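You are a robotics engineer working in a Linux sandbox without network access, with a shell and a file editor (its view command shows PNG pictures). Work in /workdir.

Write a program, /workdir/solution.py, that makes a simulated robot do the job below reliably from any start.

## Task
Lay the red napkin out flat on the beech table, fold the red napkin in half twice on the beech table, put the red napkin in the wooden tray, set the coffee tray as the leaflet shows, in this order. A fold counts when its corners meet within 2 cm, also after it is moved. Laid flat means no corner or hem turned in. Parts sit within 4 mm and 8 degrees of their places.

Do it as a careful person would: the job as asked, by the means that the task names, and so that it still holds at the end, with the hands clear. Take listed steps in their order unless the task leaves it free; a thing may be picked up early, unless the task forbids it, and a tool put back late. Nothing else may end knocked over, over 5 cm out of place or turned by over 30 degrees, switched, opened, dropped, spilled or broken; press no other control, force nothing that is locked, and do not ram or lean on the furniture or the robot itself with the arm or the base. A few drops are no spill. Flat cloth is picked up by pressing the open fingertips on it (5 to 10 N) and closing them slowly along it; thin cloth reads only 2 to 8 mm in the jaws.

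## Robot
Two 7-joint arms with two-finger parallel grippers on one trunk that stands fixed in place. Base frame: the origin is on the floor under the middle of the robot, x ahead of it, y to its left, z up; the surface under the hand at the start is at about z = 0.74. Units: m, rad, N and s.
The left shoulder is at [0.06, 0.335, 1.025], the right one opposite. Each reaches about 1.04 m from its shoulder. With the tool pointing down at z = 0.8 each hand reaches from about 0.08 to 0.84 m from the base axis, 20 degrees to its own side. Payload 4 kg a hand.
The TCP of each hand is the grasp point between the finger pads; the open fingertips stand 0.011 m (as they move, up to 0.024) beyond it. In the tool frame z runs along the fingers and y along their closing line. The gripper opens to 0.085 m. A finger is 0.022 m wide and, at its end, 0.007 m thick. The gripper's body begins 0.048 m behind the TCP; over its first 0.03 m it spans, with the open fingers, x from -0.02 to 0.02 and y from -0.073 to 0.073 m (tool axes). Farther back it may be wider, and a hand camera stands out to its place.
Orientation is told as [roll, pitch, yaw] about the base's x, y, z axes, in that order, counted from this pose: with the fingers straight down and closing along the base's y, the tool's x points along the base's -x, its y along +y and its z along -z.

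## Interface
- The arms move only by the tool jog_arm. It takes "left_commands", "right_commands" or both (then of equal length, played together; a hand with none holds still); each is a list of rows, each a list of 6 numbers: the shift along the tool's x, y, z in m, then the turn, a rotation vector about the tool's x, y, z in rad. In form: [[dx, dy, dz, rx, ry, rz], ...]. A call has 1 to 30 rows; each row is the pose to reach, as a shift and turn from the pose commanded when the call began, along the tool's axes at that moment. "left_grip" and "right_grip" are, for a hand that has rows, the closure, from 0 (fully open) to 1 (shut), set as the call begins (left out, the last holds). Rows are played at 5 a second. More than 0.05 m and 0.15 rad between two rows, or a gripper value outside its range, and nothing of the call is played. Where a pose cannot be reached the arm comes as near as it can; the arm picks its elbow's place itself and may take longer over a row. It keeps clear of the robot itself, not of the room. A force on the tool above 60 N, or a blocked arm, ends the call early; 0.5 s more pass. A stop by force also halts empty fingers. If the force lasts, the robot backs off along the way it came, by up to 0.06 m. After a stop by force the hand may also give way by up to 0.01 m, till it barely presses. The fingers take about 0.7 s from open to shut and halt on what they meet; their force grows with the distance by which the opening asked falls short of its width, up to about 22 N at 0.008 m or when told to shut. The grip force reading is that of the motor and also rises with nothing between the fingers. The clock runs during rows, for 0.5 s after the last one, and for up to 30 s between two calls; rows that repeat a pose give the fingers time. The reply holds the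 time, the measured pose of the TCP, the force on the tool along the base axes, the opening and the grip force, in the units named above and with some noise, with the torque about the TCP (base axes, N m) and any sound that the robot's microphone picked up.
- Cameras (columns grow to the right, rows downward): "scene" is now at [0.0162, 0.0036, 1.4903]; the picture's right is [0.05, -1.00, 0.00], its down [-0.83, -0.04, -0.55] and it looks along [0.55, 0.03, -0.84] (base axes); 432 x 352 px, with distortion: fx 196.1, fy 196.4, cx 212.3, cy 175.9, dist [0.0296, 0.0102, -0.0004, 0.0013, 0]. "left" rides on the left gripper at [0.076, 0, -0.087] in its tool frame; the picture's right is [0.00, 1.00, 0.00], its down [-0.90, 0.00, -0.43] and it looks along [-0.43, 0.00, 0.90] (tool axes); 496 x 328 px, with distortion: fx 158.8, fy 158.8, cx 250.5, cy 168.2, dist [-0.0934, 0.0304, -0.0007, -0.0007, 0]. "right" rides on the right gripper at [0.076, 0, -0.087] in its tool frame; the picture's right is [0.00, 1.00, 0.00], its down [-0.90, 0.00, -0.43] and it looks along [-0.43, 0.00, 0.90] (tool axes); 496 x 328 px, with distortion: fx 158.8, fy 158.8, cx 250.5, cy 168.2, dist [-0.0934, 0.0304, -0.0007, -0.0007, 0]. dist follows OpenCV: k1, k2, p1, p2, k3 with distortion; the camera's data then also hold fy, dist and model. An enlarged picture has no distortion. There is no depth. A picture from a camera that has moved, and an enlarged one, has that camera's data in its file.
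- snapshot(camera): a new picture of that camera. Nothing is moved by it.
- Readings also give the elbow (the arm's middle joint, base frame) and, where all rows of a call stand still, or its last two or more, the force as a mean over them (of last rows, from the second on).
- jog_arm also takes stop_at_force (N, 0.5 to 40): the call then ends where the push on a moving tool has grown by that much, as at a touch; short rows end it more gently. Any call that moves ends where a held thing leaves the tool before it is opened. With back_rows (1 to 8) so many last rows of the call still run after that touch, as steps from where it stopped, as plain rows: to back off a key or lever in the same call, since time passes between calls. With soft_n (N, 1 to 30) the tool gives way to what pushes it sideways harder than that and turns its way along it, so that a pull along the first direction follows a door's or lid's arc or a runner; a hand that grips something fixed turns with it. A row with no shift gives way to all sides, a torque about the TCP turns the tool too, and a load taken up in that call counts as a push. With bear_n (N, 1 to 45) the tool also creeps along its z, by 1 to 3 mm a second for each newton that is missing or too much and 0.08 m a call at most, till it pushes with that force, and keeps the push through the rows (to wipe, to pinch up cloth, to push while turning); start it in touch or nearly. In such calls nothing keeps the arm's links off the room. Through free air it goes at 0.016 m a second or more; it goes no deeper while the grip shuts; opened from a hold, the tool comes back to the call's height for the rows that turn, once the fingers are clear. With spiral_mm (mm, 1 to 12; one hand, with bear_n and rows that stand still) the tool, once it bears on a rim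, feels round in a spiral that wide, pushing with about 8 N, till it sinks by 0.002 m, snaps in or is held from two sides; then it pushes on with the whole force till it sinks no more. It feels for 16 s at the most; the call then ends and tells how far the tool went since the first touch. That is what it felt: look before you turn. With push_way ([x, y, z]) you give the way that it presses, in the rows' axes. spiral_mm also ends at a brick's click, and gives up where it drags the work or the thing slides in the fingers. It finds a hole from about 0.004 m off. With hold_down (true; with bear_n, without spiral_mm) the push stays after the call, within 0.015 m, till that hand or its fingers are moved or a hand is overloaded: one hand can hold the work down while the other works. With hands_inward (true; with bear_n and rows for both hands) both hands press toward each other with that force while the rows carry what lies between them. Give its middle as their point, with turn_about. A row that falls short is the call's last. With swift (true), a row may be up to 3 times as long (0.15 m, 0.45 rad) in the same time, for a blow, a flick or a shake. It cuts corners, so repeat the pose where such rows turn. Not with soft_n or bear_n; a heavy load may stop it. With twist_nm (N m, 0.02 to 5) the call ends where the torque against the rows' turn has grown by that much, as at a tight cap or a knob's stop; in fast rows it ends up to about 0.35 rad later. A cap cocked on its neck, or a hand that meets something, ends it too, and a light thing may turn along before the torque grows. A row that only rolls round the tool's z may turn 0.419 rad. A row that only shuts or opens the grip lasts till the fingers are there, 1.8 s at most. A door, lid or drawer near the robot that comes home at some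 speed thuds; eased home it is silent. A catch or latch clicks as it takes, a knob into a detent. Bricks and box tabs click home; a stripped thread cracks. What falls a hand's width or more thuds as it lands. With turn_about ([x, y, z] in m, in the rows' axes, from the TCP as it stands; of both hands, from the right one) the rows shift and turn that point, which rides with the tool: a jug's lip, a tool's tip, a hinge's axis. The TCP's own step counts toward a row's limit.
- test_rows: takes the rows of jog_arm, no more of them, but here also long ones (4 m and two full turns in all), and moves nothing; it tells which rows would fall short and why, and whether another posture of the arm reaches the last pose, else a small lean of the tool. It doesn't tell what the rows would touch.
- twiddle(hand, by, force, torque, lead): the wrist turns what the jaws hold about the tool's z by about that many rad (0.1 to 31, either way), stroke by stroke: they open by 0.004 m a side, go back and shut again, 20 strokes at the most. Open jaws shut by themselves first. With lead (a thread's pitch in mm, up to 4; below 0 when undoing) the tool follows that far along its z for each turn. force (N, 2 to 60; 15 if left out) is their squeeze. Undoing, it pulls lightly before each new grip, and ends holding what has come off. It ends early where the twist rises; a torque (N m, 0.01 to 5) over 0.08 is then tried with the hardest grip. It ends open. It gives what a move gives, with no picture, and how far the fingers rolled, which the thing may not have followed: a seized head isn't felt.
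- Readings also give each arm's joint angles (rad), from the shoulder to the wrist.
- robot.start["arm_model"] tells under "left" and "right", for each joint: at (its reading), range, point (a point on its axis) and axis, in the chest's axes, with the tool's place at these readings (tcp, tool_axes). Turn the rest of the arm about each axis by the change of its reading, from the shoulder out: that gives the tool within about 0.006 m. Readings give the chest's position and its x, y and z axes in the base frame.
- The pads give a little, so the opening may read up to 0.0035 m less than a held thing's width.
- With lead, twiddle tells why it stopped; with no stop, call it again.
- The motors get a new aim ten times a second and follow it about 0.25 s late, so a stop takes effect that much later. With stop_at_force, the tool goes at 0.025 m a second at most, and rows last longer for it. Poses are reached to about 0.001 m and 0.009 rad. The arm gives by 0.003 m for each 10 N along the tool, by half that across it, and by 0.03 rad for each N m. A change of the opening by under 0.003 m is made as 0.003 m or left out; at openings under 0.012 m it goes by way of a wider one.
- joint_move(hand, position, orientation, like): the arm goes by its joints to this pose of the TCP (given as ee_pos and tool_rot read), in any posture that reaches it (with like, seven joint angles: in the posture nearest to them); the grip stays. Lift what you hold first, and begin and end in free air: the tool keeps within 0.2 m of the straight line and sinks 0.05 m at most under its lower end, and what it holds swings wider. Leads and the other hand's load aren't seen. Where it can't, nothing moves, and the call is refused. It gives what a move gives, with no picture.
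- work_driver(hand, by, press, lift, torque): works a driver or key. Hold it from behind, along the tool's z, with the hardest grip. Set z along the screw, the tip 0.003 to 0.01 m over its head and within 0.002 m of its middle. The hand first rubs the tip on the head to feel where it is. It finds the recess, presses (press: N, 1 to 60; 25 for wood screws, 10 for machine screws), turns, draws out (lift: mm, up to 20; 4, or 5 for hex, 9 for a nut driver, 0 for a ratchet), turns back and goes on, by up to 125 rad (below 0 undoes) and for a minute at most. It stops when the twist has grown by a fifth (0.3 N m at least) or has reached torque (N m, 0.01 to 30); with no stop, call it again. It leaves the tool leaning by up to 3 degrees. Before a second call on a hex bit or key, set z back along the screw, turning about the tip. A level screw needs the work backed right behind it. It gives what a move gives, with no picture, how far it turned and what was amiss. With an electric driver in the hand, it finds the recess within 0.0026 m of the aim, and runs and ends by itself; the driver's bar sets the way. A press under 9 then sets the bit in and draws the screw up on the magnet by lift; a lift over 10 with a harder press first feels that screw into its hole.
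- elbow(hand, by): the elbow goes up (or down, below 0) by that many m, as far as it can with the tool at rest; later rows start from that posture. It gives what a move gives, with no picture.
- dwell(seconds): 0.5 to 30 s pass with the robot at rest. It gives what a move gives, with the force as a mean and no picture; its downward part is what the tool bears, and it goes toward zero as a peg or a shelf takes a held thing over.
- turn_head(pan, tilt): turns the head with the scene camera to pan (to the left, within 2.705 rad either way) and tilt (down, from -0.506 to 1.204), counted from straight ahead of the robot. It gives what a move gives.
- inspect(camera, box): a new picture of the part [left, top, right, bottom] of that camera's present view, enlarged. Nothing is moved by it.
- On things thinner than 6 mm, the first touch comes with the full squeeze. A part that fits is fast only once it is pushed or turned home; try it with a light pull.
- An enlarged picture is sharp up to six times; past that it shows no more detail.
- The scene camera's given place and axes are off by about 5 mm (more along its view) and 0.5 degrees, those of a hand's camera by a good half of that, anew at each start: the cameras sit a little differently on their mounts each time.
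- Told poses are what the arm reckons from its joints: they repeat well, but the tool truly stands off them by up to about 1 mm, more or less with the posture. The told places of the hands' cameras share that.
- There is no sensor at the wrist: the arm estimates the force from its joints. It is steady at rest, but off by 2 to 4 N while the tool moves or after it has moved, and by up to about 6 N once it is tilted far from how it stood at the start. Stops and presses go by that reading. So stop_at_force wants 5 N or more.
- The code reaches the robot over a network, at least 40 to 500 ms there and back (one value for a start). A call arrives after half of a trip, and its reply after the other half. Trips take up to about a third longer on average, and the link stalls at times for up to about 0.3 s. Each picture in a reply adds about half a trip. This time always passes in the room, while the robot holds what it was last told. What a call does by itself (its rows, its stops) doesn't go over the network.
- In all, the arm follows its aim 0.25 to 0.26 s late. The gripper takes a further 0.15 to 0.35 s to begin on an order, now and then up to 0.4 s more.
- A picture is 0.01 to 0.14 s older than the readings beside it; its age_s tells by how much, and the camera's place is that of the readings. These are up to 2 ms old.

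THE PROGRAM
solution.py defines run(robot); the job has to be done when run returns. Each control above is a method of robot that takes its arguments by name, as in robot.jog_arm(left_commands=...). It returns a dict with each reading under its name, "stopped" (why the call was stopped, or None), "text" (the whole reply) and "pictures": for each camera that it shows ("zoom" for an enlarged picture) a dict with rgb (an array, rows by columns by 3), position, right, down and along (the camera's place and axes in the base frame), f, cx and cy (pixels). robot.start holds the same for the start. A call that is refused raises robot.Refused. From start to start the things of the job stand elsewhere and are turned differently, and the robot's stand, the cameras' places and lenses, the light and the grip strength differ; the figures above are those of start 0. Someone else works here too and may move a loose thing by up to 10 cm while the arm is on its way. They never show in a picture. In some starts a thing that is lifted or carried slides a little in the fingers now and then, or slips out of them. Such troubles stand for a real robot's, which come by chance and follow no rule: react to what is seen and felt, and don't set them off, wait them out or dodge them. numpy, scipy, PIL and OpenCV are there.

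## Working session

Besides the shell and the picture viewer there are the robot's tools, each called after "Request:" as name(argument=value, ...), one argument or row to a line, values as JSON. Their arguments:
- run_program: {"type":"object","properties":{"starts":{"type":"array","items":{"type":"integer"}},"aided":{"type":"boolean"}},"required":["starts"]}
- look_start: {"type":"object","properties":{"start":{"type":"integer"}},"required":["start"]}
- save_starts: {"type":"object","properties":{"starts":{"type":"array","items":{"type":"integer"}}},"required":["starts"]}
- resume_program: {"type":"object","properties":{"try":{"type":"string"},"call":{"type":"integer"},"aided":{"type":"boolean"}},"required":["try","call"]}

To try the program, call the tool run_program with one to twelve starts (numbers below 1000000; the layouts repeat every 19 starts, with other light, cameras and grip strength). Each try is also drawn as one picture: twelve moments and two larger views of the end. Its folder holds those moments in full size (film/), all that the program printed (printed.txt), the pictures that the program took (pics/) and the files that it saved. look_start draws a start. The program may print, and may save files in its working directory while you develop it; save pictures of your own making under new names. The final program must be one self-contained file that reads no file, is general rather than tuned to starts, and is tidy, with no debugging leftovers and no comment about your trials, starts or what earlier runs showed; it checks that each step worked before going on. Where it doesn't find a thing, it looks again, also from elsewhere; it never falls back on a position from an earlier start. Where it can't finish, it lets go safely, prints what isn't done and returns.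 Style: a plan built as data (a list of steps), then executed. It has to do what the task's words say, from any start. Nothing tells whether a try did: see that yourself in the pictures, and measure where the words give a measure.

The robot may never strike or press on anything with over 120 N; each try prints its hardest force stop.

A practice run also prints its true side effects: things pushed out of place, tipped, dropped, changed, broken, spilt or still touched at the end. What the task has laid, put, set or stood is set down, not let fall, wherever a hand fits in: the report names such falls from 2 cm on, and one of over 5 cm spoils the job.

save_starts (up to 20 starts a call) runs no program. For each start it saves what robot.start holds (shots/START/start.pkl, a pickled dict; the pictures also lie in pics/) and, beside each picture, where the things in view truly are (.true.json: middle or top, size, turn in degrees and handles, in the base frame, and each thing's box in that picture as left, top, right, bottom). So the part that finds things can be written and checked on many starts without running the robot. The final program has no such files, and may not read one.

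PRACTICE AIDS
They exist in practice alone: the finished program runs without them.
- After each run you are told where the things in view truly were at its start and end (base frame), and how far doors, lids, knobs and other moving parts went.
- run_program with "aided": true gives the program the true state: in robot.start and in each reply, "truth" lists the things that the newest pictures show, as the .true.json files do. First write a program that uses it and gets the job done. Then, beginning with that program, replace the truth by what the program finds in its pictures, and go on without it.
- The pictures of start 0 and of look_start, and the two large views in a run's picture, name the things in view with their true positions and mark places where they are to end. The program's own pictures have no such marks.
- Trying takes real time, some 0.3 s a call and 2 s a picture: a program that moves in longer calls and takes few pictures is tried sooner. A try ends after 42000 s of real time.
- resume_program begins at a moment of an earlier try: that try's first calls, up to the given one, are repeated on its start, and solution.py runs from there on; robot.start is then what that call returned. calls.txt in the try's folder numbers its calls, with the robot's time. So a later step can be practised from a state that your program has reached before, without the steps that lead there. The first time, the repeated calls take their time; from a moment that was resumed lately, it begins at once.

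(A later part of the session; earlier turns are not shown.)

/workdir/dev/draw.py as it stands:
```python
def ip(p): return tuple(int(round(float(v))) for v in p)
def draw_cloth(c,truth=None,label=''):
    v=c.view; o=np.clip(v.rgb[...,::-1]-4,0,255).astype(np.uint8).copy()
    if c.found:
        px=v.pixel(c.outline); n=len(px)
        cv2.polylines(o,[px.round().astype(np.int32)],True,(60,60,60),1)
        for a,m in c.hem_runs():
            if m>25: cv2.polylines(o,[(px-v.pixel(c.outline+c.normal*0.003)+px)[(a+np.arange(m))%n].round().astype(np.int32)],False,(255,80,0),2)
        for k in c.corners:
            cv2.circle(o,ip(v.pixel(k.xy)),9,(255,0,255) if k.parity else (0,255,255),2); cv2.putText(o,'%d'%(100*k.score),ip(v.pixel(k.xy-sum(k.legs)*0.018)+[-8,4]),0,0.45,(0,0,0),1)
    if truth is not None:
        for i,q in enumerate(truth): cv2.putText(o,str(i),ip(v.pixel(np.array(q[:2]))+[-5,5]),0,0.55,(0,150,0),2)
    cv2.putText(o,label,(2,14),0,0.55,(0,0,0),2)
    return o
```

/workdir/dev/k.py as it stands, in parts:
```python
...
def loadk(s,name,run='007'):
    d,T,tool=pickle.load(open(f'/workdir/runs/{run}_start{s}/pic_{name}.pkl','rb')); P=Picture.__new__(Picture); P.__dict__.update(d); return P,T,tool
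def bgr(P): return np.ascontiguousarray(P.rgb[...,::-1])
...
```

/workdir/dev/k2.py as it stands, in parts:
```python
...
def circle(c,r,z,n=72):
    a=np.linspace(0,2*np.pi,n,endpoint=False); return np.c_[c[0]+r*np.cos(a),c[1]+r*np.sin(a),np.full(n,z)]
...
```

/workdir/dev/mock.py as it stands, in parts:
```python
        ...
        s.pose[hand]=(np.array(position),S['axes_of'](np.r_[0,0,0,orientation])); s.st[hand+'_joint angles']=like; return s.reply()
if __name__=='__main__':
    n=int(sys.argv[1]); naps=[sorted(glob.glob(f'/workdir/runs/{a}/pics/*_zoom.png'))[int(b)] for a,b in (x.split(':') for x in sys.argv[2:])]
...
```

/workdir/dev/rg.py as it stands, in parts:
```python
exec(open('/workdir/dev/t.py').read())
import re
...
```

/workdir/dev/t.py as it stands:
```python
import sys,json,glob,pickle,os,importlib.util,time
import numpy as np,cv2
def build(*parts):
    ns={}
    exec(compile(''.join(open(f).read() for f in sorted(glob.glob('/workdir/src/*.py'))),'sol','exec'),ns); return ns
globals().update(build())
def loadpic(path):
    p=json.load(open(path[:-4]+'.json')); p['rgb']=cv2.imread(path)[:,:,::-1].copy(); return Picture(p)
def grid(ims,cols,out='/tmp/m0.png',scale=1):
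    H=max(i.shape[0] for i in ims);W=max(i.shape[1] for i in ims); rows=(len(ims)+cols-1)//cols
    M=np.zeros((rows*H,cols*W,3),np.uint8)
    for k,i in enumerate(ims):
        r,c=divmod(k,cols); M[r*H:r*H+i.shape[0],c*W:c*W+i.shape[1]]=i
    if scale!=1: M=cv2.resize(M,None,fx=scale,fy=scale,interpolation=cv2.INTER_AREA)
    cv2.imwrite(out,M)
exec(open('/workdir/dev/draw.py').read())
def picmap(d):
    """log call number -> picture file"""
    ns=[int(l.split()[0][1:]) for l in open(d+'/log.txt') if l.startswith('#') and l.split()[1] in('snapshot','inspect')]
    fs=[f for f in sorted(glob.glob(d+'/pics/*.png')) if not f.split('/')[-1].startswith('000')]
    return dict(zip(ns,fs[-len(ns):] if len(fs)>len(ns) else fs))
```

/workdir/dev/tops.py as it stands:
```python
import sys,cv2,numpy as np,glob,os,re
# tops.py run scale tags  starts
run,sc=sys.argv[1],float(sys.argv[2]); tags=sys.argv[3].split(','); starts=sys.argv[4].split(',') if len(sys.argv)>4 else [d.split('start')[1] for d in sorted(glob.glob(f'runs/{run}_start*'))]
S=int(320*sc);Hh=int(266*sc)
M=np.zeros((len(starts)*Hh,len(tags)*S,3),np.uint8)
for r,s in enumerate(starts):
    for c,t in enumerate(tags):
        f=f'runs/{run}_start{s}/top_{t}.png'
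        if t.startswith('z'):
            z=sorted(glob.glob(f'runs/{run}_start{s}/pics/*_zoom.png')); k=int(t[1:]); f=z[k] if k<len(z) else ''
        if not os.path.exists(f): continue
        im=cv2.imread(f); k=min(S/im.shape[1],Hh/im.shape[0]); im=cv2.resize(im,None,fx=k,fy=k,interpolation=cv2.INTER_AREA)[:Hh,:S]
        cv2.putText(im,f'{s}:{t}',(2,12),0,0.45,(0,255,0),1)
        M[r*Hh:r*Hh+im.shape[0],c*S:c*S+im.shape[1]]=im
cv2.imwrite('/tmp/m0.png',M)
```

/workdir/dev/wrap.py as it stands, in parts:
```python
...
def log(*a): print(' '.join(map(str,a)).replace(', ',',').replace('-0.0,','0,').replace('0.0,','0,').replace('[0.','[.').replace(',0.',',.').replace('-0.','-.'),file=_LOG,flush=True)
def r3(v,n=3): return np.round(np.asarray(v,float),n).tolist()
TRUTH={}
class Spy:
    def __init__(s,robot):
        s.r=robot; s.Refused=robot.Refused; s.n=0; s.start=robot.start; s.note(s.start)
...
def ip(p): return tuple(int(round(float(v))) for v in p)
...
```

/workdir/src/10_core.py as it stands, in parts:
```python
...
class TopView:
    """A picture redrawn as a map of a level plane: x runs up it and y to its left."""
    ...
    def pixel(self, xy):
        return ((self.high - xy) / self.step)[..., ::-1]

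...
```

```bash
cd /workdir; cat > dev/cyc.py <<'E'
import sys,re,glob
run=sys.argv[1]
ss=sys.argv[2].split(',') if len(sys.argv)>2 else [d.split('start')[1] for d in sorted(glob.glob(f'runs/{run}_start*'))]
for s in ss:
    print('==',s); out=''; on=False
    for l in open(f'runs/{run}_start{s}/log.txt'):
        if l.startswith('LOOK'):
            if out: print(out)
            w=l.split(); out='%s c%s a%s k%d '%(w[1],w[3],w[7][1:4],l.count('([')); on=False; first=True
        elif l.startswith('TRUE') and out and first: out+='op%s '%l.split()[2]; first=False
        elif l.startswith('PLAN'): w=l.split(); out+='%s w%s t%s '%('BC' if w[4]=='True' else '',w[6],w[8])
        elif l.startswith('TAKE'): out+='+'.join(re.findall(r"\('(\w+)'",l))
        elif l.startswith('NEAR'): out+=' NOTNEAR' if 'False' in l else ''
        elif l.startswith(('STEP','FAILED')): out+=' ['+l.strip()+']'
        elif l.startswith('#') and 'jog' in l and out:
            g=[round(1000*float(x),1) for x in re.findall(r'gap ([-\d.]+)',l)]
            F=re.findall(r'F\[(.*?)\]',l); P=[eval(x) for x in re.findall(r'[LR] (\[.*?\])',l)]
            st=re.search(r' t [\d.]+ (.*?) ?[LR] \[',l).group(1).strip()[:20]
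            if "_grip': 1.0" in l: on=True; out+=' |%s%s'%('SMOOTH' if 'swift' in l else '',g); on='swift' not in l
            elif on and "_grip': 0." in l: on=False
            elif on and 'bear_n' not in l:
                sp=round(sum((a-b)**2 for a,b in zip(*P))**.5,3) if len(P)==2 else ''
                out+=' |%s%s %s%s'%('STR ' if 'stop_at' in l else '',sp,g,(' !'+st) if st else '')
        elif l.startswith('     [') and 'reach' in l: out+=' [reach]'
    print(out.replace(', ',','))
E
python3 dev/cyc.py 016 | sed 's/, /,/g'
```

```text
== 19
01 c19 a.22 k0 op0.21  w1 t1.51 hem+fold |[4.0,3.2] |0.14 [4.0,3.2] |STR 0.141 [4.0,3.2] !stopped in row 1 (le |0.14 [4.0,3.2]
02 c34 a.23 k0 op0.23  w1 t-.05 fold+fold |[3.6,2.9] |0.185 [2.3,2.9] |STR 0.247 [2.3,2.9] !stopped in row 1 (le |0.238 [2.3,2.9]
03 c50 a.39 k2 op0.37  w1 t-.65 corner+fold |[2.3,2.9] |0.199 [2.0,2.9] |STR 0.226 [2.0,2.9] !stopped in row 1 (le |0.22 [2.0,2.9]
04 c64 a.39 k1 op0.38  w1 t0.00 corner |[2.3] | [2.3] | [2.3]
05 c76 a.35 k1 op0.35  w1 t1.46 fold+corner |[4.0,2.3] |0.176 [2.9,2.3] |STR 0.22 [2.9,2.3] !stopped in row 2 (ri |0.216 [2.9,2.3]
06 c91 a.59 k2 op0.59  w1 t-.36 hem+corner |[3.2,2.3] |0.243 [3.2,2.0] |STR 0.29 [3.2,2.0] !stopped in row 2 (le |0.282 [3.2,2.0]
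07 c105 a.42 k1 op0.43  w1 t-.79 hem+hem |[4.9,2.3] |0.139 [2.0,2.3] |STR 0.167 [2.0,2.3] !stopped in row 1 (ri |0.159 [2.0,2.3]
08 c119 a.60 k1 op0.59  w1 t-.10 fold+corner |[7.6,3.2] |0.197 [7.2,3.2] |STR 0.256 [7.2,3.2] !stopped in row 1 (le |0.244 [7.2,3.2]
09 c135 a.73 k1 op0.73  w1 t1.31 hem+corner |[3.6,2.3] |0.182 [3.2,2.3] |STR 0.198 [3.2,2.3] !stopped in row 1 (le |0.187 [3.2,2.3]
10 c149 a.64 k1 op0.64  w1 t0.00 hem+corner |[2.9,2.3] |0.227 [2.9,2.3] |STR 0.243 [2.9,2.3] !stopped in row 1 (le |0.232 [2.9,2.3]
11 c163 a.63 k2 op0.63  w1 t0.31 corner+hem |[2.3,2.3] |0.119 [2.3,2.3] |STR 0.139 [2.3,2.3] !stopped in row 1 (le |0.132 [2.3,2.3]
12 c178 a.70 k1 op0.68 
== 21
01 c19 a.20 k2 op0.21  w1 t0.00 corner |[2.4] | [2.4] | [2.4]
02 c31 a.35 k1 op0.35  w1 t-1.81 corner+hem |[2.0,5.5] |0.144 [2.0,0.0] !stopped in row 3 (ri |0.148 [2.0,0.0] | [0.0] | [2.0]
03 c46 a.25 k0 op0.25  w1 t1.30 fold+fold |[3.5,3.3] |0.152 [3.5,2.9] |STR 0.164 [3.3,2.4] !stopped in row 1 (le |0.161 [3.3,2.4]
04 c60 a.30 k0 op0.31  w1 t0.14 fold+fold |[5.9,2.9] |0.144 [3.3,2.9] |STR 0.181 [3.3,2.9] !stopped in row 1 (le |0.175 [2.9,2.9]
05 c74 a.63 k2 op0.62 BC w-1 t-.10 corner+corner |[2.4,2.0] |0.238 [2.4,2.0] |STR 0.263 [2.4,2.0] |0.262 [2.4,2.0]
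06 c88 a.82 k3 op0.8 BC w1 t-1.55 corner+corner |[3.3,3.3] |0.193 [2.0,2.0] |STR 0.231 [2.0,2.0] !stopped in row 1 (le |0.225 [2.0,2.0]
07 c102 a.85 k2 op0.84  w1 t1.47 corner+hem |[2.0,2.0] |0.208 [2.0,2.0] |STR 0.221 [2.0,2.0] !stopped in row 1 (ri |0.215 [2.0,2.0]
08 c116 a.96 k2 op0.93 BC w1 t-1.50 corner+corner |[2.0,2.0] |0.256 [2.0,2.0] |STR 0.261 [2.0,2.0] |0.264 [2.0,2.0]
09 c130 a.99 k3 op0.98 BC w1 t-1.55 corner+corner |[3.3,2.0] |0.256 [2.0,2.0] |STR 0.262 [2.0,2.0] |0.265 [2.0,2.0]
10 c144 a.01 k4 op0.99  [STEP flat]
11 c146 a.01 k4 op0.99 fold+fold |[2.0,2.0] |0.266 [2.0,2.0]
12 c157 a.51 k3 op0.53  [STEP fold1]
13 c159 a.52 k3 op0.53 fold+fold [reach] NOTNEAR
14 c162 a.52 k3 op0.53 fold+fold |[2.9,3.5] |0.123 [2.9,3.5] |0.124 [2.9,3.5] |0.123 [2.9,3.5]
15 c178 a.26 k2 op0.26  [STEP fold2 (0.072,.008,10)]
16 c180 a.26 k2 op0.26 fold |[3.3] | [3.3] | [3.3]
17 c197 a.26 k2 op0.26 
== 22
01 c20 a.21 k0 op0.2  w1 t1.51 fold+fold |[5.6,3.2] |0.103 [4.4,2.9] [reach] |STR 0.107 [4.4,2.9] [reach] |0.095 [4.4,2.9]
02 c34 a.20 k1 op0.2  w1 t0.00 corner |[4.0] | [0.0] !stopped in row 3 (le | [0.0] |0.63 [0.0,54.3]
03 c43 a.19 k0 op0.2  w1 t0.14 fold+fold |[2.0,6.4] |0.15 [2.0,2.9] |STR 0.292 [2.0,2.9] !stopped in row 3 (ri |0.286 [2.0,2.9]
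04 c57 a.43 k2 op0.4  w1 t0.34 fold+corner |[5.2,3.2] |0.191 [2.9,3.2] |STR 0.228 [2.9,3.2] !stopped in row 1 (le |0.22 [2.9,3.2]
05 c71 a.30 k0 op0.3  w1 t0.05 fold+fold |[5.6,5.6] |0.195 [3.2,5.2] |STR 0.221 [3.2,5.2] !stopped in row 1 (ri |0.211 [3.2,5.2]
06 c85 a.32 k1 op0.3  w1 t0.00 corner |[2.0] | [2.0] | [2.0]
07 c97 a.31 k1 op0.33  w1 t1.61 fold+corner |[3.2,2.3] |0.217 [3.2,2.0] |STR 0.265 [3.2,2.0] !stopped in row 1 (ri |0.256 [3.2,2.0]
08 c112 a.29 k1 op0.29  w1 t0.45 fold+corner |[4.4,2.3] |0.113 [2.3,2.3] |STR 0.114 [2.3,2.3] !stopped in row 1 (ri |0.113 [2.3,2.3]
09 c126 a.37 k1 op0.37  w1 t1.72 hem+corner |[6.8,2.0] |0.156 [2.9,2.9] |STR 0.156 [3.2,2.0] !stopped in row 1 (le |0.154 [3.2,2.0]
10 c140 a.74 k1 op0.73  w1 t1.44 hem+corner |[2.0,2.9] |0.186 [2.0,2.3] |STR 0.209 [2.0,2.3] !stopped in row 1 (ri |0.199 [2.0,2.3]
11 c154 a.96 k3 op0.93 
== 23
01 c20 a.18 k0 op0.17  w1 t-1.41 fold+fold |[3.6,3.3] |0.137 [4.0,3.6] |STR 0.138 [3.6,3.3] !stopped in row 1 (ri |0.133 [3.6,3.3]
02 c34 a.32 k1 op0.31  w1 t0.05 hem+corner |[4.0,3.3] |0.179 [3.6,3.3] |STR 0.213 [4.0,3.6] !stopped in row 1 (le |0.205 [4.0,3.3]
03 c48 a.53 k1 op0.52  w1 t-.97 corner+hem |[4.3,5.3] |0.186 [2.0,2.6] |STR 0.223 [2.0,2.6] !stopped in row 1 (ri |0.21 [2.0,2.6]
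04 c62 a.56 k1 op0.55  w1 t1.36 hem+corner |[8.9,4.0] |0.166 [3.3,2.0] |STR 0.168 [3.3,2.0] !stopped in row 1 (le |0.166 [3.3,2.0]
05 c76 a.72 k1 op0.7  w1 t-1.49 corner+hem |[2.0,4.0] |0.145 [2.0,3.6] |STR 0.151 [2.0,3.6] !stopped in row 1 (le |0.146 [2.0,2.6]
06 c90 a.60 k1 op0.59  w1 t1.61 corner+hem |[3.3,2.0] |0.15 [2.6,2.0] |STR 0.154 [2.3,2.0] !stopped in row 1 (le |0.145 [2.3,2.0]
07 c104 a.57 k1 op0.55  w1 t1.52 hem+corner |[3.3,2.0] |0.15 [2.6,2.0] |STR 0.151 [2.6,2.0] !stopped in row 1 (le |0.148 [2.6,2.0]
08 c118 a.91 k2 op0.88  w1 t1.31 hem+corner |[2.0,2.3] |0.212 [2.0,2.3] |STR 0.242 [2.0,2.3] !stopped in row 1 (le |0.231 [2.0,2.3]
09 c133 a.88 k3 op0.85 BC w-1 t0.05 corner+corner |[2.6,5.3] |0.255 [2.0,2.0] |STR 0.262 [2.0,2.0] |0.26 [2.0,2.0]
10 c147 a.91 k3 op0.89 
== 25
01 c19 a.22 k1 op0.23  w1 t-1.28 fold+fold |[2.9,8.4] |0.138 [2.9,2.9] |STR 0.23 [3.2,2.9] !stopped in row 2 (le |0.223 [3.2,2.9]
02 c33 a.60 k3 op0.59 BC w-1 t0.73 corner+corner |[2.9,3.6] |0.245 [2.5,2.1] |STR 0.264 [2.5,2.1] |0.262 [2.5,2.1]
03 c47 a.89 k4 op0.9  |SMOOTH[0.0,0.0] |SMOOTH[0.0,0.0] [reach]
04 c57 a.96 k4 op0.96  [STEP flat]
05 c59 a.96 k4 op0.96 fold+fold |[2.1,2.5] |0.266 [2.1,2.1]
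06 c70 a.55 k4 op0.54  [FAILED the first fold is not true]
07 c72 a.55 k4 op0.54 BC w1 t-.29 corner+corner |[2.5,2.5] |0.249 [2.1,2.1] |0.251 [2.1,2.1]
08 c85 a.68 k2 op0.67 BC w-1 t-.37 corner+corner |[2.1,4.0] |0.259 [2.1,2.1] |0.26 [2.1,2.1]
09 c98 a.96 k3 op0.96 BC w1 t1.58 corner+corner |[3.2,2.5] |0.249 [2.1,2.5] |STR 0.262 [2.1,2.5] |0.264 [2.1,2.5]
10 c113 a.97 k2 op0.97 BC w1 t1.55 corner+corner |[2.1,2.5] |0.26 [2.1,2.5] |0.26 [2.1,2.5]
11 c126 a.97 k2 op0.99  [STEP flat]
12 c128 a.97 k2 op0.99 fold+fold |[6.8,2.1] |0.267 [2.5,2.1]
13 c139 a.51 k1 op0.51  [STEP fold1]
14 c141 a.51 k1 op0.51 fold+fold |[7.2,6.1] |0.112 [2.9,2.9] |0.113 [2.9,2.9] |0.114 [2.9,2.9]
15 c157 a.29 k2 op0.29  [STEP fold2 (0.064,.016,10)]
16 c159 a.28 k2 op0.29 fold |[10.1] | [10.1] | [10.1]
17 c176 a.22 k1 op0.23 
== 26
01 c19 a.19 k0 op0.18  w1 t1.35 fold+fold |[2.9,4.8] |0.111 [2.4,3.3] [reach] |STR 0.133 [2.4,3.3] !stopped in row 3 (ri |0.121 [2.4,3.3]
02 c33 a.25 k1 op0.23  w1 t-.68 fold+corner |[2.9,2.4] |0.142 [2.9,2.4] |STR 0.347 [2.9,2.9] |0.348 [2.9,2.9]
03 c47 a.43 k1 op0.43  w1 t-.60 corner+hem |[2.4,6.8] |0.177 [2.0,7.3] |STR 0.198 [2.0,7.7] !stopped in row 1 (ri |0.194 [2.0,7.3]
04 c61 a.78 k2 op0.76 BC w-1 t-.07 corner+corner |[2.0,2.4] |0.252 [2.0,2.4] |STR 0.264 [2.0,1.5] |0.262 [2.0,1.5]
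05 c75 a.88 k2 op0.88 BC w1 t0.02 corner+corner |[4.4,2.0] |0.253 [1.5,2.0] |STR 0.263 [1.5,2.0] |0.263 [1.5,2.0]
06 c89 a.97 k2 op0.96  w1 t0.06 corner+hem |[2.0,9.7] |0.219 [2.0,9.7] |STR 0.229 [2.0,9.7] !stopped in row 1 (le |0.225 [2.0,9.7]
07 c103 a.85 k2 op0.83  w1 t-.03 hem+corner |[3.3,2.4] |0.202 [2.0,2.4] |STR 0.218 [2.0,2.4] !stopped in row 1 (le |0.208 [2.0,2.4]
08 c117 a.73 k1 op0.72  w1 t-1.45 hem+hem |[2.9,4.4] |0.148 [2.0,2.9] |STR 0.153 [2.0,2.9] !stopped in row 1 (ri |0.15 [2.0,2.9]
09 c131 a.50 k1 op0.5  w1 t0.66 fold+corner |[8.4,2.4] |0.212 [8.4,2.4] |STR 0.347 [8.4,2.4] !stopped in row 2 (le |0.339 [8.4,2.4]
10 c146 a.30 k2 op0.29  w1 t0.30 fold+corner |[2.0,3.5] |0.195 [2.0,2.4] |STR 0.213 [2.0,2.4] !stopped in row 1 (le |0.206 [2.0,2.4]
11 c160 a.55 k2 op0.53 
== 28
01 c19 a.22 k1 op0.22  w1 t-1.26 corner+hem |[2.1,4.7] |0.165 [2.1,4.4] |STR 0.186 [2.1,4.4] !stopped in row 1 (ri |0.18 [2.1,4.4]
02 c33 a.26 k2 op0.24  w1 t0.17 corner+fold |[2.9,2.1] |0.203 [2.9,2.1] |STR 0.295 [2.9,2.1] !stopped in row 2 (ri |0.287 [2.9,2.1]
03 c48 a.68 k2 op0.66 BC w-1 t-.19 corner+corner |[2.1,2.1] |0.256 [2.1,2.1] |STR 0.261 [2.1,2.1] |0.262 [1.6,2.1]
04 c62 a.86 k4 op0.85 BC w-1 t-.01 corner+corner |[2.1,2.3] |0.255 [2.1,2.1] |STR 0.26 [2.1,2.1] |0.26 [2.1,2.1]
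05 c76 a.89 k4 op0.88 BC w1 t1.48 corner+corner |[2.1,2.3] |0.248 [2.1,2.1] |STR 0.265 [2.1,2.1] |0.266 [2.1,2.1]
06 c91 a.98 k4 op0.96  [STEP flat]
07 c93 a.98 k4 op0.96 fold+fold |[1.6,2.1] |0.267 [1.6,2.1]
08 c104 a.53 k1 op0.52  [STEP fold1]
09 c106 a.53 k1 op0.52 fold+fold |[4.7,3.6] |0.108 [2.3,3.6] |0.11 [2.3,3.6] |0.108 [2.3,3.6] [reach]
10 c122 a.61 k1 op0.26  [FAILED the second fold is not true] [STEP fold2 (0.072,.0245,10)]
11 c124 a.27 k1 op0.26 fold |[6.0] | [2.9] | [2.9]
12 c141 a.27 k0 op0.27  [STEP square]
13 c145 a.27 k0 op0.27 fold |[3.6] | [2.3] | [2.3] | [2.9] |[6.0] | [6.0]
== 30
01 c19 a.19 k0 op0.18  w1 t-1.35 fold+fold |[6.1,6.3] |0.14 [4.8,2.7] |STR 0.168 [5.3,2.7] !stopped in row 1 (ri |0.157 [3.6,2.7]
02 c33 a.23 k1 op0.21  w1 t0.11 fold+corner |[2.7,2.3] |0.189 [2.7,2.1] |STR 0.314 [2.7,0.0] !stopped in row 2 (ri | [0.0] | [2.7]
03 c48 a.33 k2 op0.34  w1 t-.75 hem+corner |[2.3,3.2] |0.143 [2.3,2.7] |STR 0.329 [2.1,3.2] !stopped in row 3 (ri |0.32 [2.1,3.2]
04 c62 a.47 k1 op0.47  w1 t0.00 corner |[2.1] | [2.1] | [2.1]
05 c74 a.29 k0 op0.29  w1 t1.45 fold+hem |[3.6,2.7] |0.179 [3.2,2.7] |STR 0.206 [3.2,2.3] !stopped in row 1 (le |0.197 [3.2,2.7]
06 c89 a.71 k1 op0.69  w1 t0.21 corner+hem |[2.3,3.2] |0.189 [2.3,2.1] |STR 0.225 [2.3,2.1] !stopped in row 1 (le |0.214 [2.3,2.1]
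07 c103 a.85 k2 op0.81  w1 t-.08 hem+corner |[2.1,2.1] |0.182 [2.1,2.1] |STR 0.201 [2.1,2.1] !stopped in row 1 (le |0.194 [2.1,2.3]
08 c118 a.84 k1 op0.82  w1 t0.07 corner+hem |[2.3,2.1] |0.212 [2.3,2.1] |STR 0.229 [2.3,2.1] !stopped in row 1 (ri |0.225 [2.3,2.1]
09 c132 a.83 k3 op0.8 BC w-1 t-.03 corner+corner |[2.3,2.3] |0.253 [2.3,2.3] |STR 0.263 [2.3,2.3] |0.263 [2.7,2.3]
10 c146 a.85 k3 op0.84 BC w1 t-1.47 corner+corner |[2.1,2.3] |0.192 [2.1,2.3] |STR 0.231 [2.1,2.3] |0.231 [2.1,2.3]
11 c160 a.99 k3 op0.97 
== 31
01 c19 a.23 k0 op0.22  w1 t-1.39 fold+fold |[3.8,6.3] |0.149 [3.2,3.5] |STR 0.199 [3.2,3.5] !stopped in row 1 (ri |0.191 [3.2,3.5]
02 c33 a.41 k1 op0.4  w1 t0.59 fold+corner |[8.8,2.4] |0.201 [3.2,2.4] |STR 0.242 [3.2,2.4] !stopped in row 1 (ri |0.232 [3.2,2.4]
03 c47 a.86 k2 op0.83  w1 t0.26 corner+hem |[2.8,2.4] |0.201 [2.1,2.4] |STR 0.215 [2.1,2.4] !stopped in row 1 (le |0.209 [2.1,2.1]
04 c62 a.85 k1 op0.8  w1 t-.01 hem+corner |[8.0,2.4] |0.201 [8.0,2.4] |STR 0.224 [8.0,2.4] !stopped in row 1 (le |0.216 [8.0,2.4]
05 c76 a.86 k2 op0.83 BC w-1 t0.04 corner+corner |[2.4,2.4] |0.255 [2.1,2.4] |STR 0.265 [2.1,2.4] |0.264 [2.1,2.4]
06 c90 a.92 k3 op0.91 BC w-1 t-.01 corner+corner |[2.1,2.1] |0.254 [2.1,2.1] |STR 0.262 [2.1,2.1] |0.264 [2.1,2.1]
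07 c104 a.88 k4 op0.87  |SMOOTH[0.0,0.0] |SMOOTH[0.0,0.0]
08 c114 a.99 k4 op0.97  [STEP flat]
09 c116 a.99 k4 op0.97 fold+fold |[2.1,2.1] |0.266 [2.1,2.1]
10 c127 a.50 k3 op0.47  [STEP fold1]
11 c129 a.50 k3 op0.47 fold+fold |[4.6,3.2] |0.098 [3.2,3.2] |0.098 [3.2,3.2] |0.098 [3.2,3.2] [reach]
12 c145 a.27 k2 op0.27  [STEP fold2 (0.072,.0245,10)] [reach]
13 c147 a.27 k3 op0.27 fold |[3.5] | [3.5] [reach] | [3.5] [reach] [reach] [reach]
14 c164 a.25 k1 op0.23  [STEP square] [reach] [reach]
15 c168 a.25 k1 op0.23 fold |[4.9] | [3.5] [reach] | [3.5] [reach] [reach] [reach] [reach] [reach] [reach] [reach] [reach] [reach] [FAILED the wooden tray is not to be seen] [reach]
16 c193 a.17 k0 op0.17 
== 33
01 c19 a.26 k1 op0.27  w1 t-1.28 corner+fold |[3.3,3.3] |0.184 [2.0,3.3] |STR 0.277 [2.0,3.3] !stopped in row 2 (ri |0.269 [2.0,3.3]
02 c33 a.40 k3 op0.4  w1 t0.26 fold+corner |[2.0,2.3] |0.221 [2.0,2.3] |STR 0.254 [2.0,2.3] !stopped in row 1 (le |0.241 [2.0,2.3]
03 c47 a.86 k4 op0.86 BC w-1 t0.13 corner+corner |[2.0,2.6] |0.254 [2.0,2.3] |STR 0.262 [2.0,2.3] |0.263 [2.0,2.6]
04 c61 a.95 k4 op0.97  |SMOOTH[0.0,0.0] |SMOOTH[0.0,0.0]
05 c71 a.97 k4 op0.99  [STEP flat]
06 c73 a.97 k4 op0.99 fold+fold |[2.0,2.0] |0.262 [2.0,2.0]
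07 c84 a.55 k5 op0.55  [FAILED the first fold is not true]
08 c86 a.55 k5 op0.55 BC w-1 t-.13 corner+corner |[2.3,2.6] |0.263 [2.3,2.3] |0.262 [2.3,2.3]
09 c99 a.52 k3 op0.53  w1 t-.01 corner+corner |[2.3,4.0] |0.255 [2.0,2.3] |STR 0.264 [2.0,2.3] !stopped in row 1 (le |0.255 [2.0,2.3]
10 c114 a.41 k0 op0.44  w1 t-.02 hem+hem |[4.0,3.3] |0.135 [2.6,3.3] |STR 0.138 [2.6,2.6] !stopped in row 1 (le |0.134 [2.6,2.6]
11 c128 a.36 k1 op0.38  w1 t-1.05 corner+fold |[2.0,5.6] |0.184 [2.0,2.6] |STR 0.201 [2.0,2.6] !stopped in row 1 (ri |0.196 [2.0,2.6]
12 c142 a.23 k2 op0.24  w1 t0.00 corner |[4.0] | [2.6] | [3.6]
13 c154 a.36 k0 op0.37  w1 t1.21 fold+hem |[3.6,5.3] |0.184 [3.6,2.6] |STR 0.229 [3.6,2.6] !stopped in row 1 (le |0.221 [3.6,2.6]
14 c168 a.37 k2 op0.39  w1 t-.31 corner+fold |[2.0,4.0] |0.226 [2.0,2.6] |STR 0.272 [2.0,2.6] !stopped in row 1 (le |0.266 [2.0,2.6]
15 c183 a.33 k2 op0.34 
== 34
01 c19 a.24 k1 op0.24  w1 t-1.22 corner+fold |[6.3,10.5] |0.146 [0.0,4.5] !stopped in row 3 (le |0.147 [0.0,4.5] | [0.0] | [3.9]
02 c34 a.25 k1 op0.25  w1 t-1.21 corner+fold |[3.9,3.3] |0.204 [2.4,2.7] |STR 0.279 [2.4,2.4] !stopped in row 2 (le |0.271 [2.4,2.4]
03 c48 a.35 k1 op0.34  w1 t0.91 hem+corner |[7.5,4.8] |0.144 [3.3,2.1] |STR 0.168 [3.3,2.1] !stopped in row 1 (le |0.163 [3.3,2.1]
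04 c62 a.57 k2 op0.56  w1 t1.78 hem+corner |[2.1,2.4] |0.15 [2.1,2.4] |STR 0.151 [2.1,2.4] !stopped in row 1 (ri |0.149 [2.1,2.4]
05 c76 a.85 k2 op0.84 BC w-1 t-.22 corner+corner |[2.1,2.1] |0.22 [2.1,2.1] |STR 0.232 [2.1,2.1] |0.232 [2.1,2.1]
06 c90 a.95 k3 op0.93 BC w1 t-.06 corner+corner |[2.1,2.1] |0.259 [2.1,2.1] |STR 0.264 [2.1,2.1] |0.265 [2.1,2.1]
07 c104 a.99 k4 op0.97  [STEP flat]
08 c106 a.99 k4 op0.97 fold+fold |[2.4,3.3] |0.266 [2.4,2.1]
09 c117 a.51 k1 op0.51  [STEP fold1]
10 c119 a.51 k1 op0.51 fold+fold |[3.9,4.8] |0.121 [3.9,4.5] |0.12 [3.9,4.5] |0.122 [3.9,4.5]
11 c135 a.25 k0 op0.25  [STEP fold2 (0.072,.008,10)]
12 c137 a.25 k0 op0.25 fold |[6.3] | [6.3] | [6.3]
13 c154 a.26 k0 op0.25  [STEP square]
14 c158 a.26 k1 op0.25 fold |[4.8] | [4.8] | [4.8] | [4.8] |[6.0] | [6.0]
== 37
01 c19 a.23 k1 op0.23  w1 t1.61 fold+corner |[2.3,2.9] |0.183 [2.3,2.1] |STR 0.23 [2.3,1.6] !stopped in row 1 (ri |0.222 [2.3,1.6]
02 c34 a.25 k1 op0.23  w1 t-.27 fold+corner |[2.1,2.1] |0.186 [2.1,2.1] |STR 0.35 [2.1,2.1] |0.349 [2.1,2.1]
03 c48 a.41 k1 op0.38  w1 t0.59 fold+corner |[2.3,2.1] |0.186 [2.3,2.1] |STR 0.237 [2.3,2.1] !stopped in row 1 (ri |0.232 [2.3,2.1]
04 c62 a.72 k3 op0.69 BC w-1 t0.37 corner+corner |[2.1,2.1] |0.259 [2.1,2.1] |STR 0.268 [2.1,2.1] |0.265 [2.1,2.1]
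05 c76 a.96 k2 op0.93  w1 t0.04 corner+hem |[2.1,2.1] |0.194 [2.1,2.1] |STR 0.198 [2.1,2.1] !stopped in row 1 (ri |0.192 [2.1,2.1]
06 c90 a.81 k1 op0.78  w1 t1.53 corner+hem |[3.1,2.3] |0.13 [2.9,2.3] |STR 0.149 [2.9,2.3] !stopped in row 1 (le |0.142 [2.9,2.3]
07 c105 a.63 k1 op0.62  w1 t1.50 hem+corner |[2.1,2.3] |0.128 [2.1,3.6] |STR 0.124 [2.1,2.1] !stopped in row 1 (le |0.123 [2.1,2.1]
08 c120 a.66 k2 op0.64 BC w1 t1.40 corner+corner |[2.1,2.3] |0.219 [2.1,2.3] |STR 0.232 [2.1,2.3] |0.233 [2.1,2.3]
09 c134 a.97 k2 op0.94  w1 t-.08 corner+hem |[2.3,9.1] |0.163 [2.3,9.1] |STR 0.181 [2.3,9.1] !stopped in row 1 (ri |0.172 [2.3,9.1]
10 c150 a.81 k2 op0.79  w1 t-1.46 corner+corner |[2.9,2.1] |0.248 [2.3,2.1] |STR 0.264 [2.3,2.1] !stopped in row 1 (ri |0.258 [2.3,2.1]
11 c164 a.01 k3 op0.97 
```

```bash
cd /workdir; python3 dev/tops.py 016 0.62 02,03,04,05,06,07,08,09,10,11 19,22,23,26,30,37
```

```text
(no output)
```

View /tmp/m0.png

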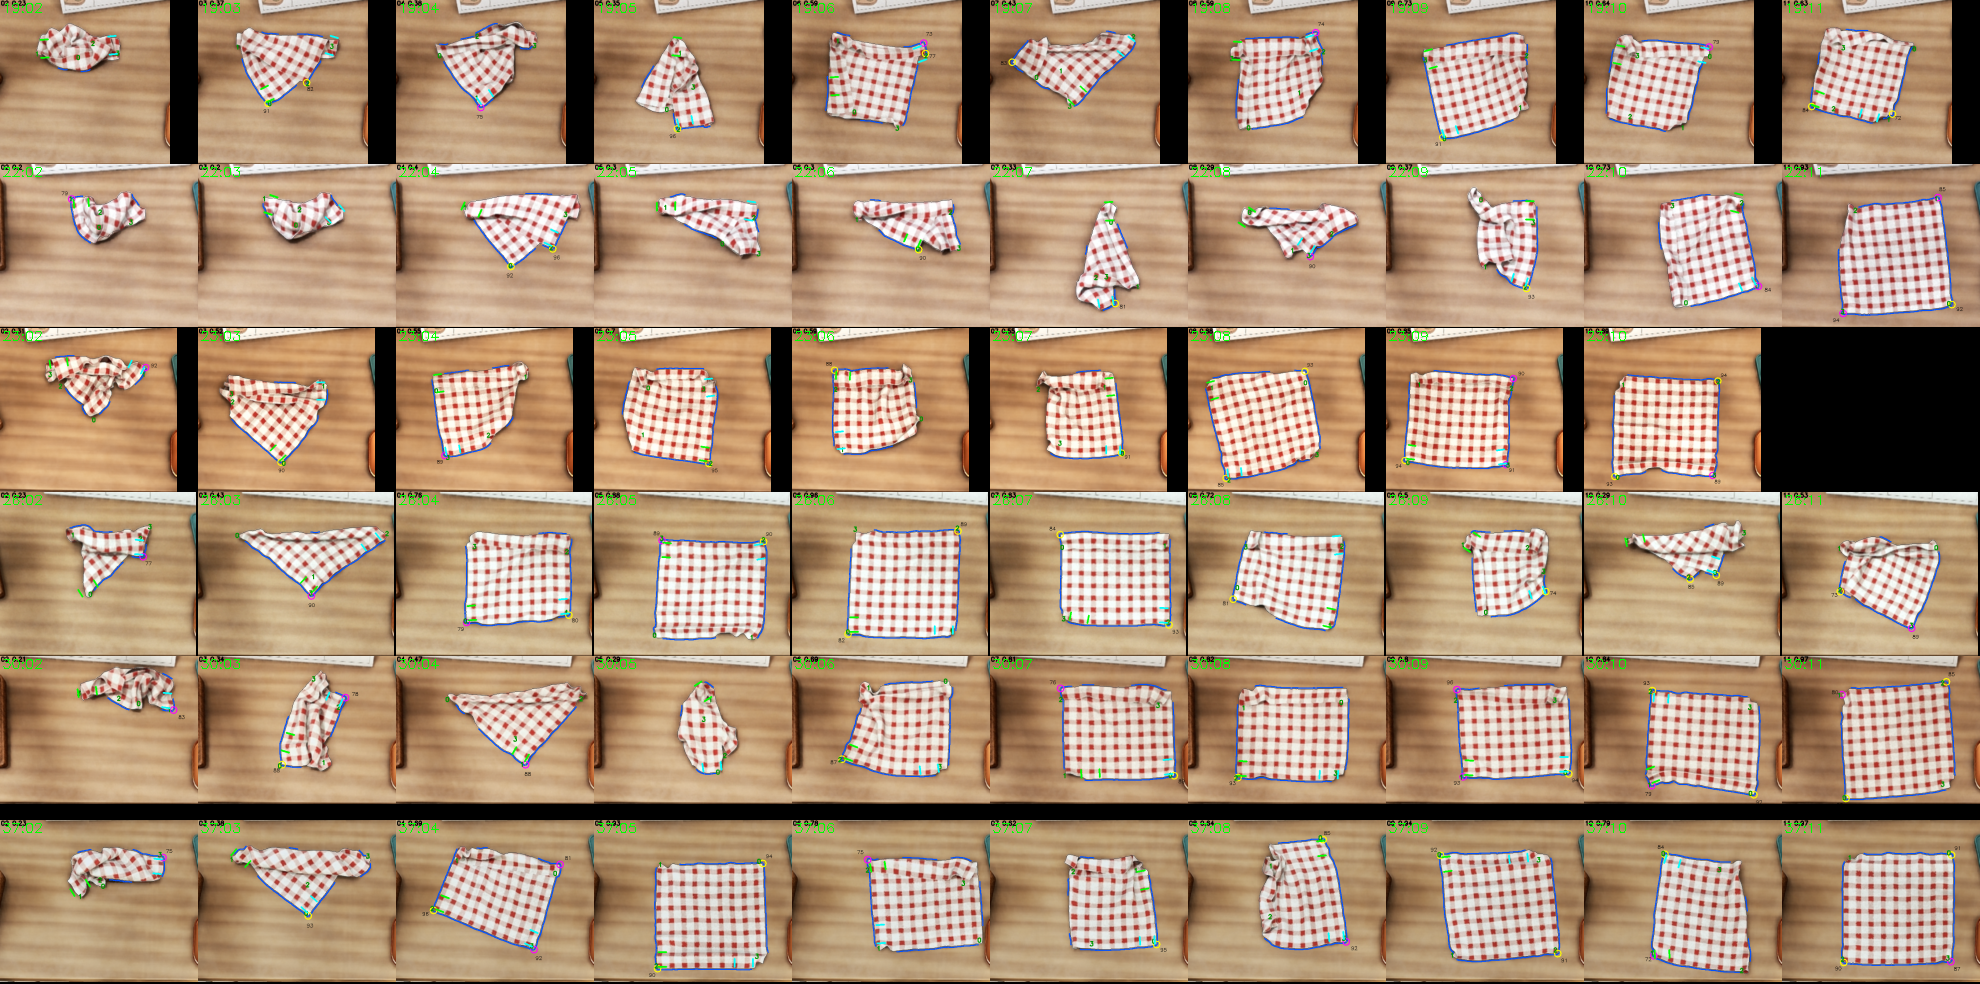

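```bash
cd /workdir; cat > dev/zs.py <<'E'
"""zs.py run cols scale start:tag ... : raw top views (no marks) with true corners"""
import sys; exec(open('/workdir/dev/t.py').read())
import re
def looks(run,s):
    d=f'/workdir/runs/{run}_start{s}'; pm=picmap(d); out={}; L=open(d+'/log.txt').read().split('\n')
    for i,l in enumerate(L):
        if l.startswith('LOOK'):
            w=l.split(); t=L[i+1].split(); out[w[1]]=(pm[int(w[3])],eval(t[4]) if t and t[0]=='TRUE' else None,t[2] if t else '')
    return out
if __name__=='__main__':
    run,cols,sc=sys.argv[1],int(sys.argv[2]),float(sys.argv[3]); ims=[]
    for a in sys.argv[4:]:
        s,tag=a.split(':'); f,C,op=looks(run,s)[tag]; P=loadpic(f); c=np.mean(C,0)[:2] if float(op)>0.7 else None
        if c is None: c=P.position[:2]+P.axes[2,:2]*(0.74-P.position[2])/P.axes[2,2]; c=np.array([0.39,c[1]])
        v=TopView(P,c-0.175,c+0.175,0.001/sc); o=np.clip(v.rgb[...,::-1]-4,0,255).astype(np.uint8).copy()
        for i,q in enumerate(C): cv2.circle(o,ip(v.pixel(np.array(q[:2]))),2,(0,200,0),-1)
        cv2.putText(o,a+' '+op+' z'+','.join('%d'%(1000*q[2]-740) for q in C),(2,12),0,0.45,(0,0,0),1); ims.append(o)
    grid(ims,cols)
E
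python3 dev/zs.py 016 5 1.1 21:08 21:09 25:09 25:10 25:11 26:06 28:06 30:11 34:07 37:09 37:11 22:11 34:06 37:05 33:04
```

```text
(no output)
```

```bash
cd /workdir; ls; wc -l src/*.py dev/*.py; cat dev/mk.sh
```

```text
__pycache__
dev
pics
runs
shots
solution.py
src
src_v1
start0
   344 src/10_core.py
   127 src/20_room.py
   160 src/30_clothvis.py
   116 src/35_job.py
   144 src/40_handling.py
   238 src/42_flatten.py
   137 src/45_fold.py
   234 src/50_partvis.py
   334 src/55_coffee.py
    81 dev/base.py
    42 dev/cal.py
    25 dev/cyc.py
    14 dev/draw.py
   120 dev/e2.py
    10 dev/e3.py
    45 dev/e4.py
    88 dev/e5.py
    80 dev/e6.py
    73 dev/e7.py
    78 dev/e8body.py
    10 dev/ec.py
    40 dev/fg.py
    24 dev/ik.py
     8 dev/k.py
    31 dev/k2.py
     4 dev/m.py
    68 dev/mock.py
    13 dev/mont.py
    38 dev/n1.py
    32 dev/rg.py
    21 dev/t.py
    24 dev/tg.py
    15 dev/tops.py
    11 dev/tp.py
    12 dev/tp2.py
     8 dev/tp3.py
    28 dev/vis.py
    61 dev/wrap.py
    51 dev/wrapc.py
    18 dev/zs.py
  3007 total
#!/bin/bash
# mk.sh experiment.py
cd /workdir; cat src/[1-8]*.py dev/wrap.py dev/wrapc.py dev/draw.py "$1" > solution.py; python3 -m py_compile solution.py && python3 -m pyflakes solution.py 2>/dev/null | grep -v redefinition | head
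```

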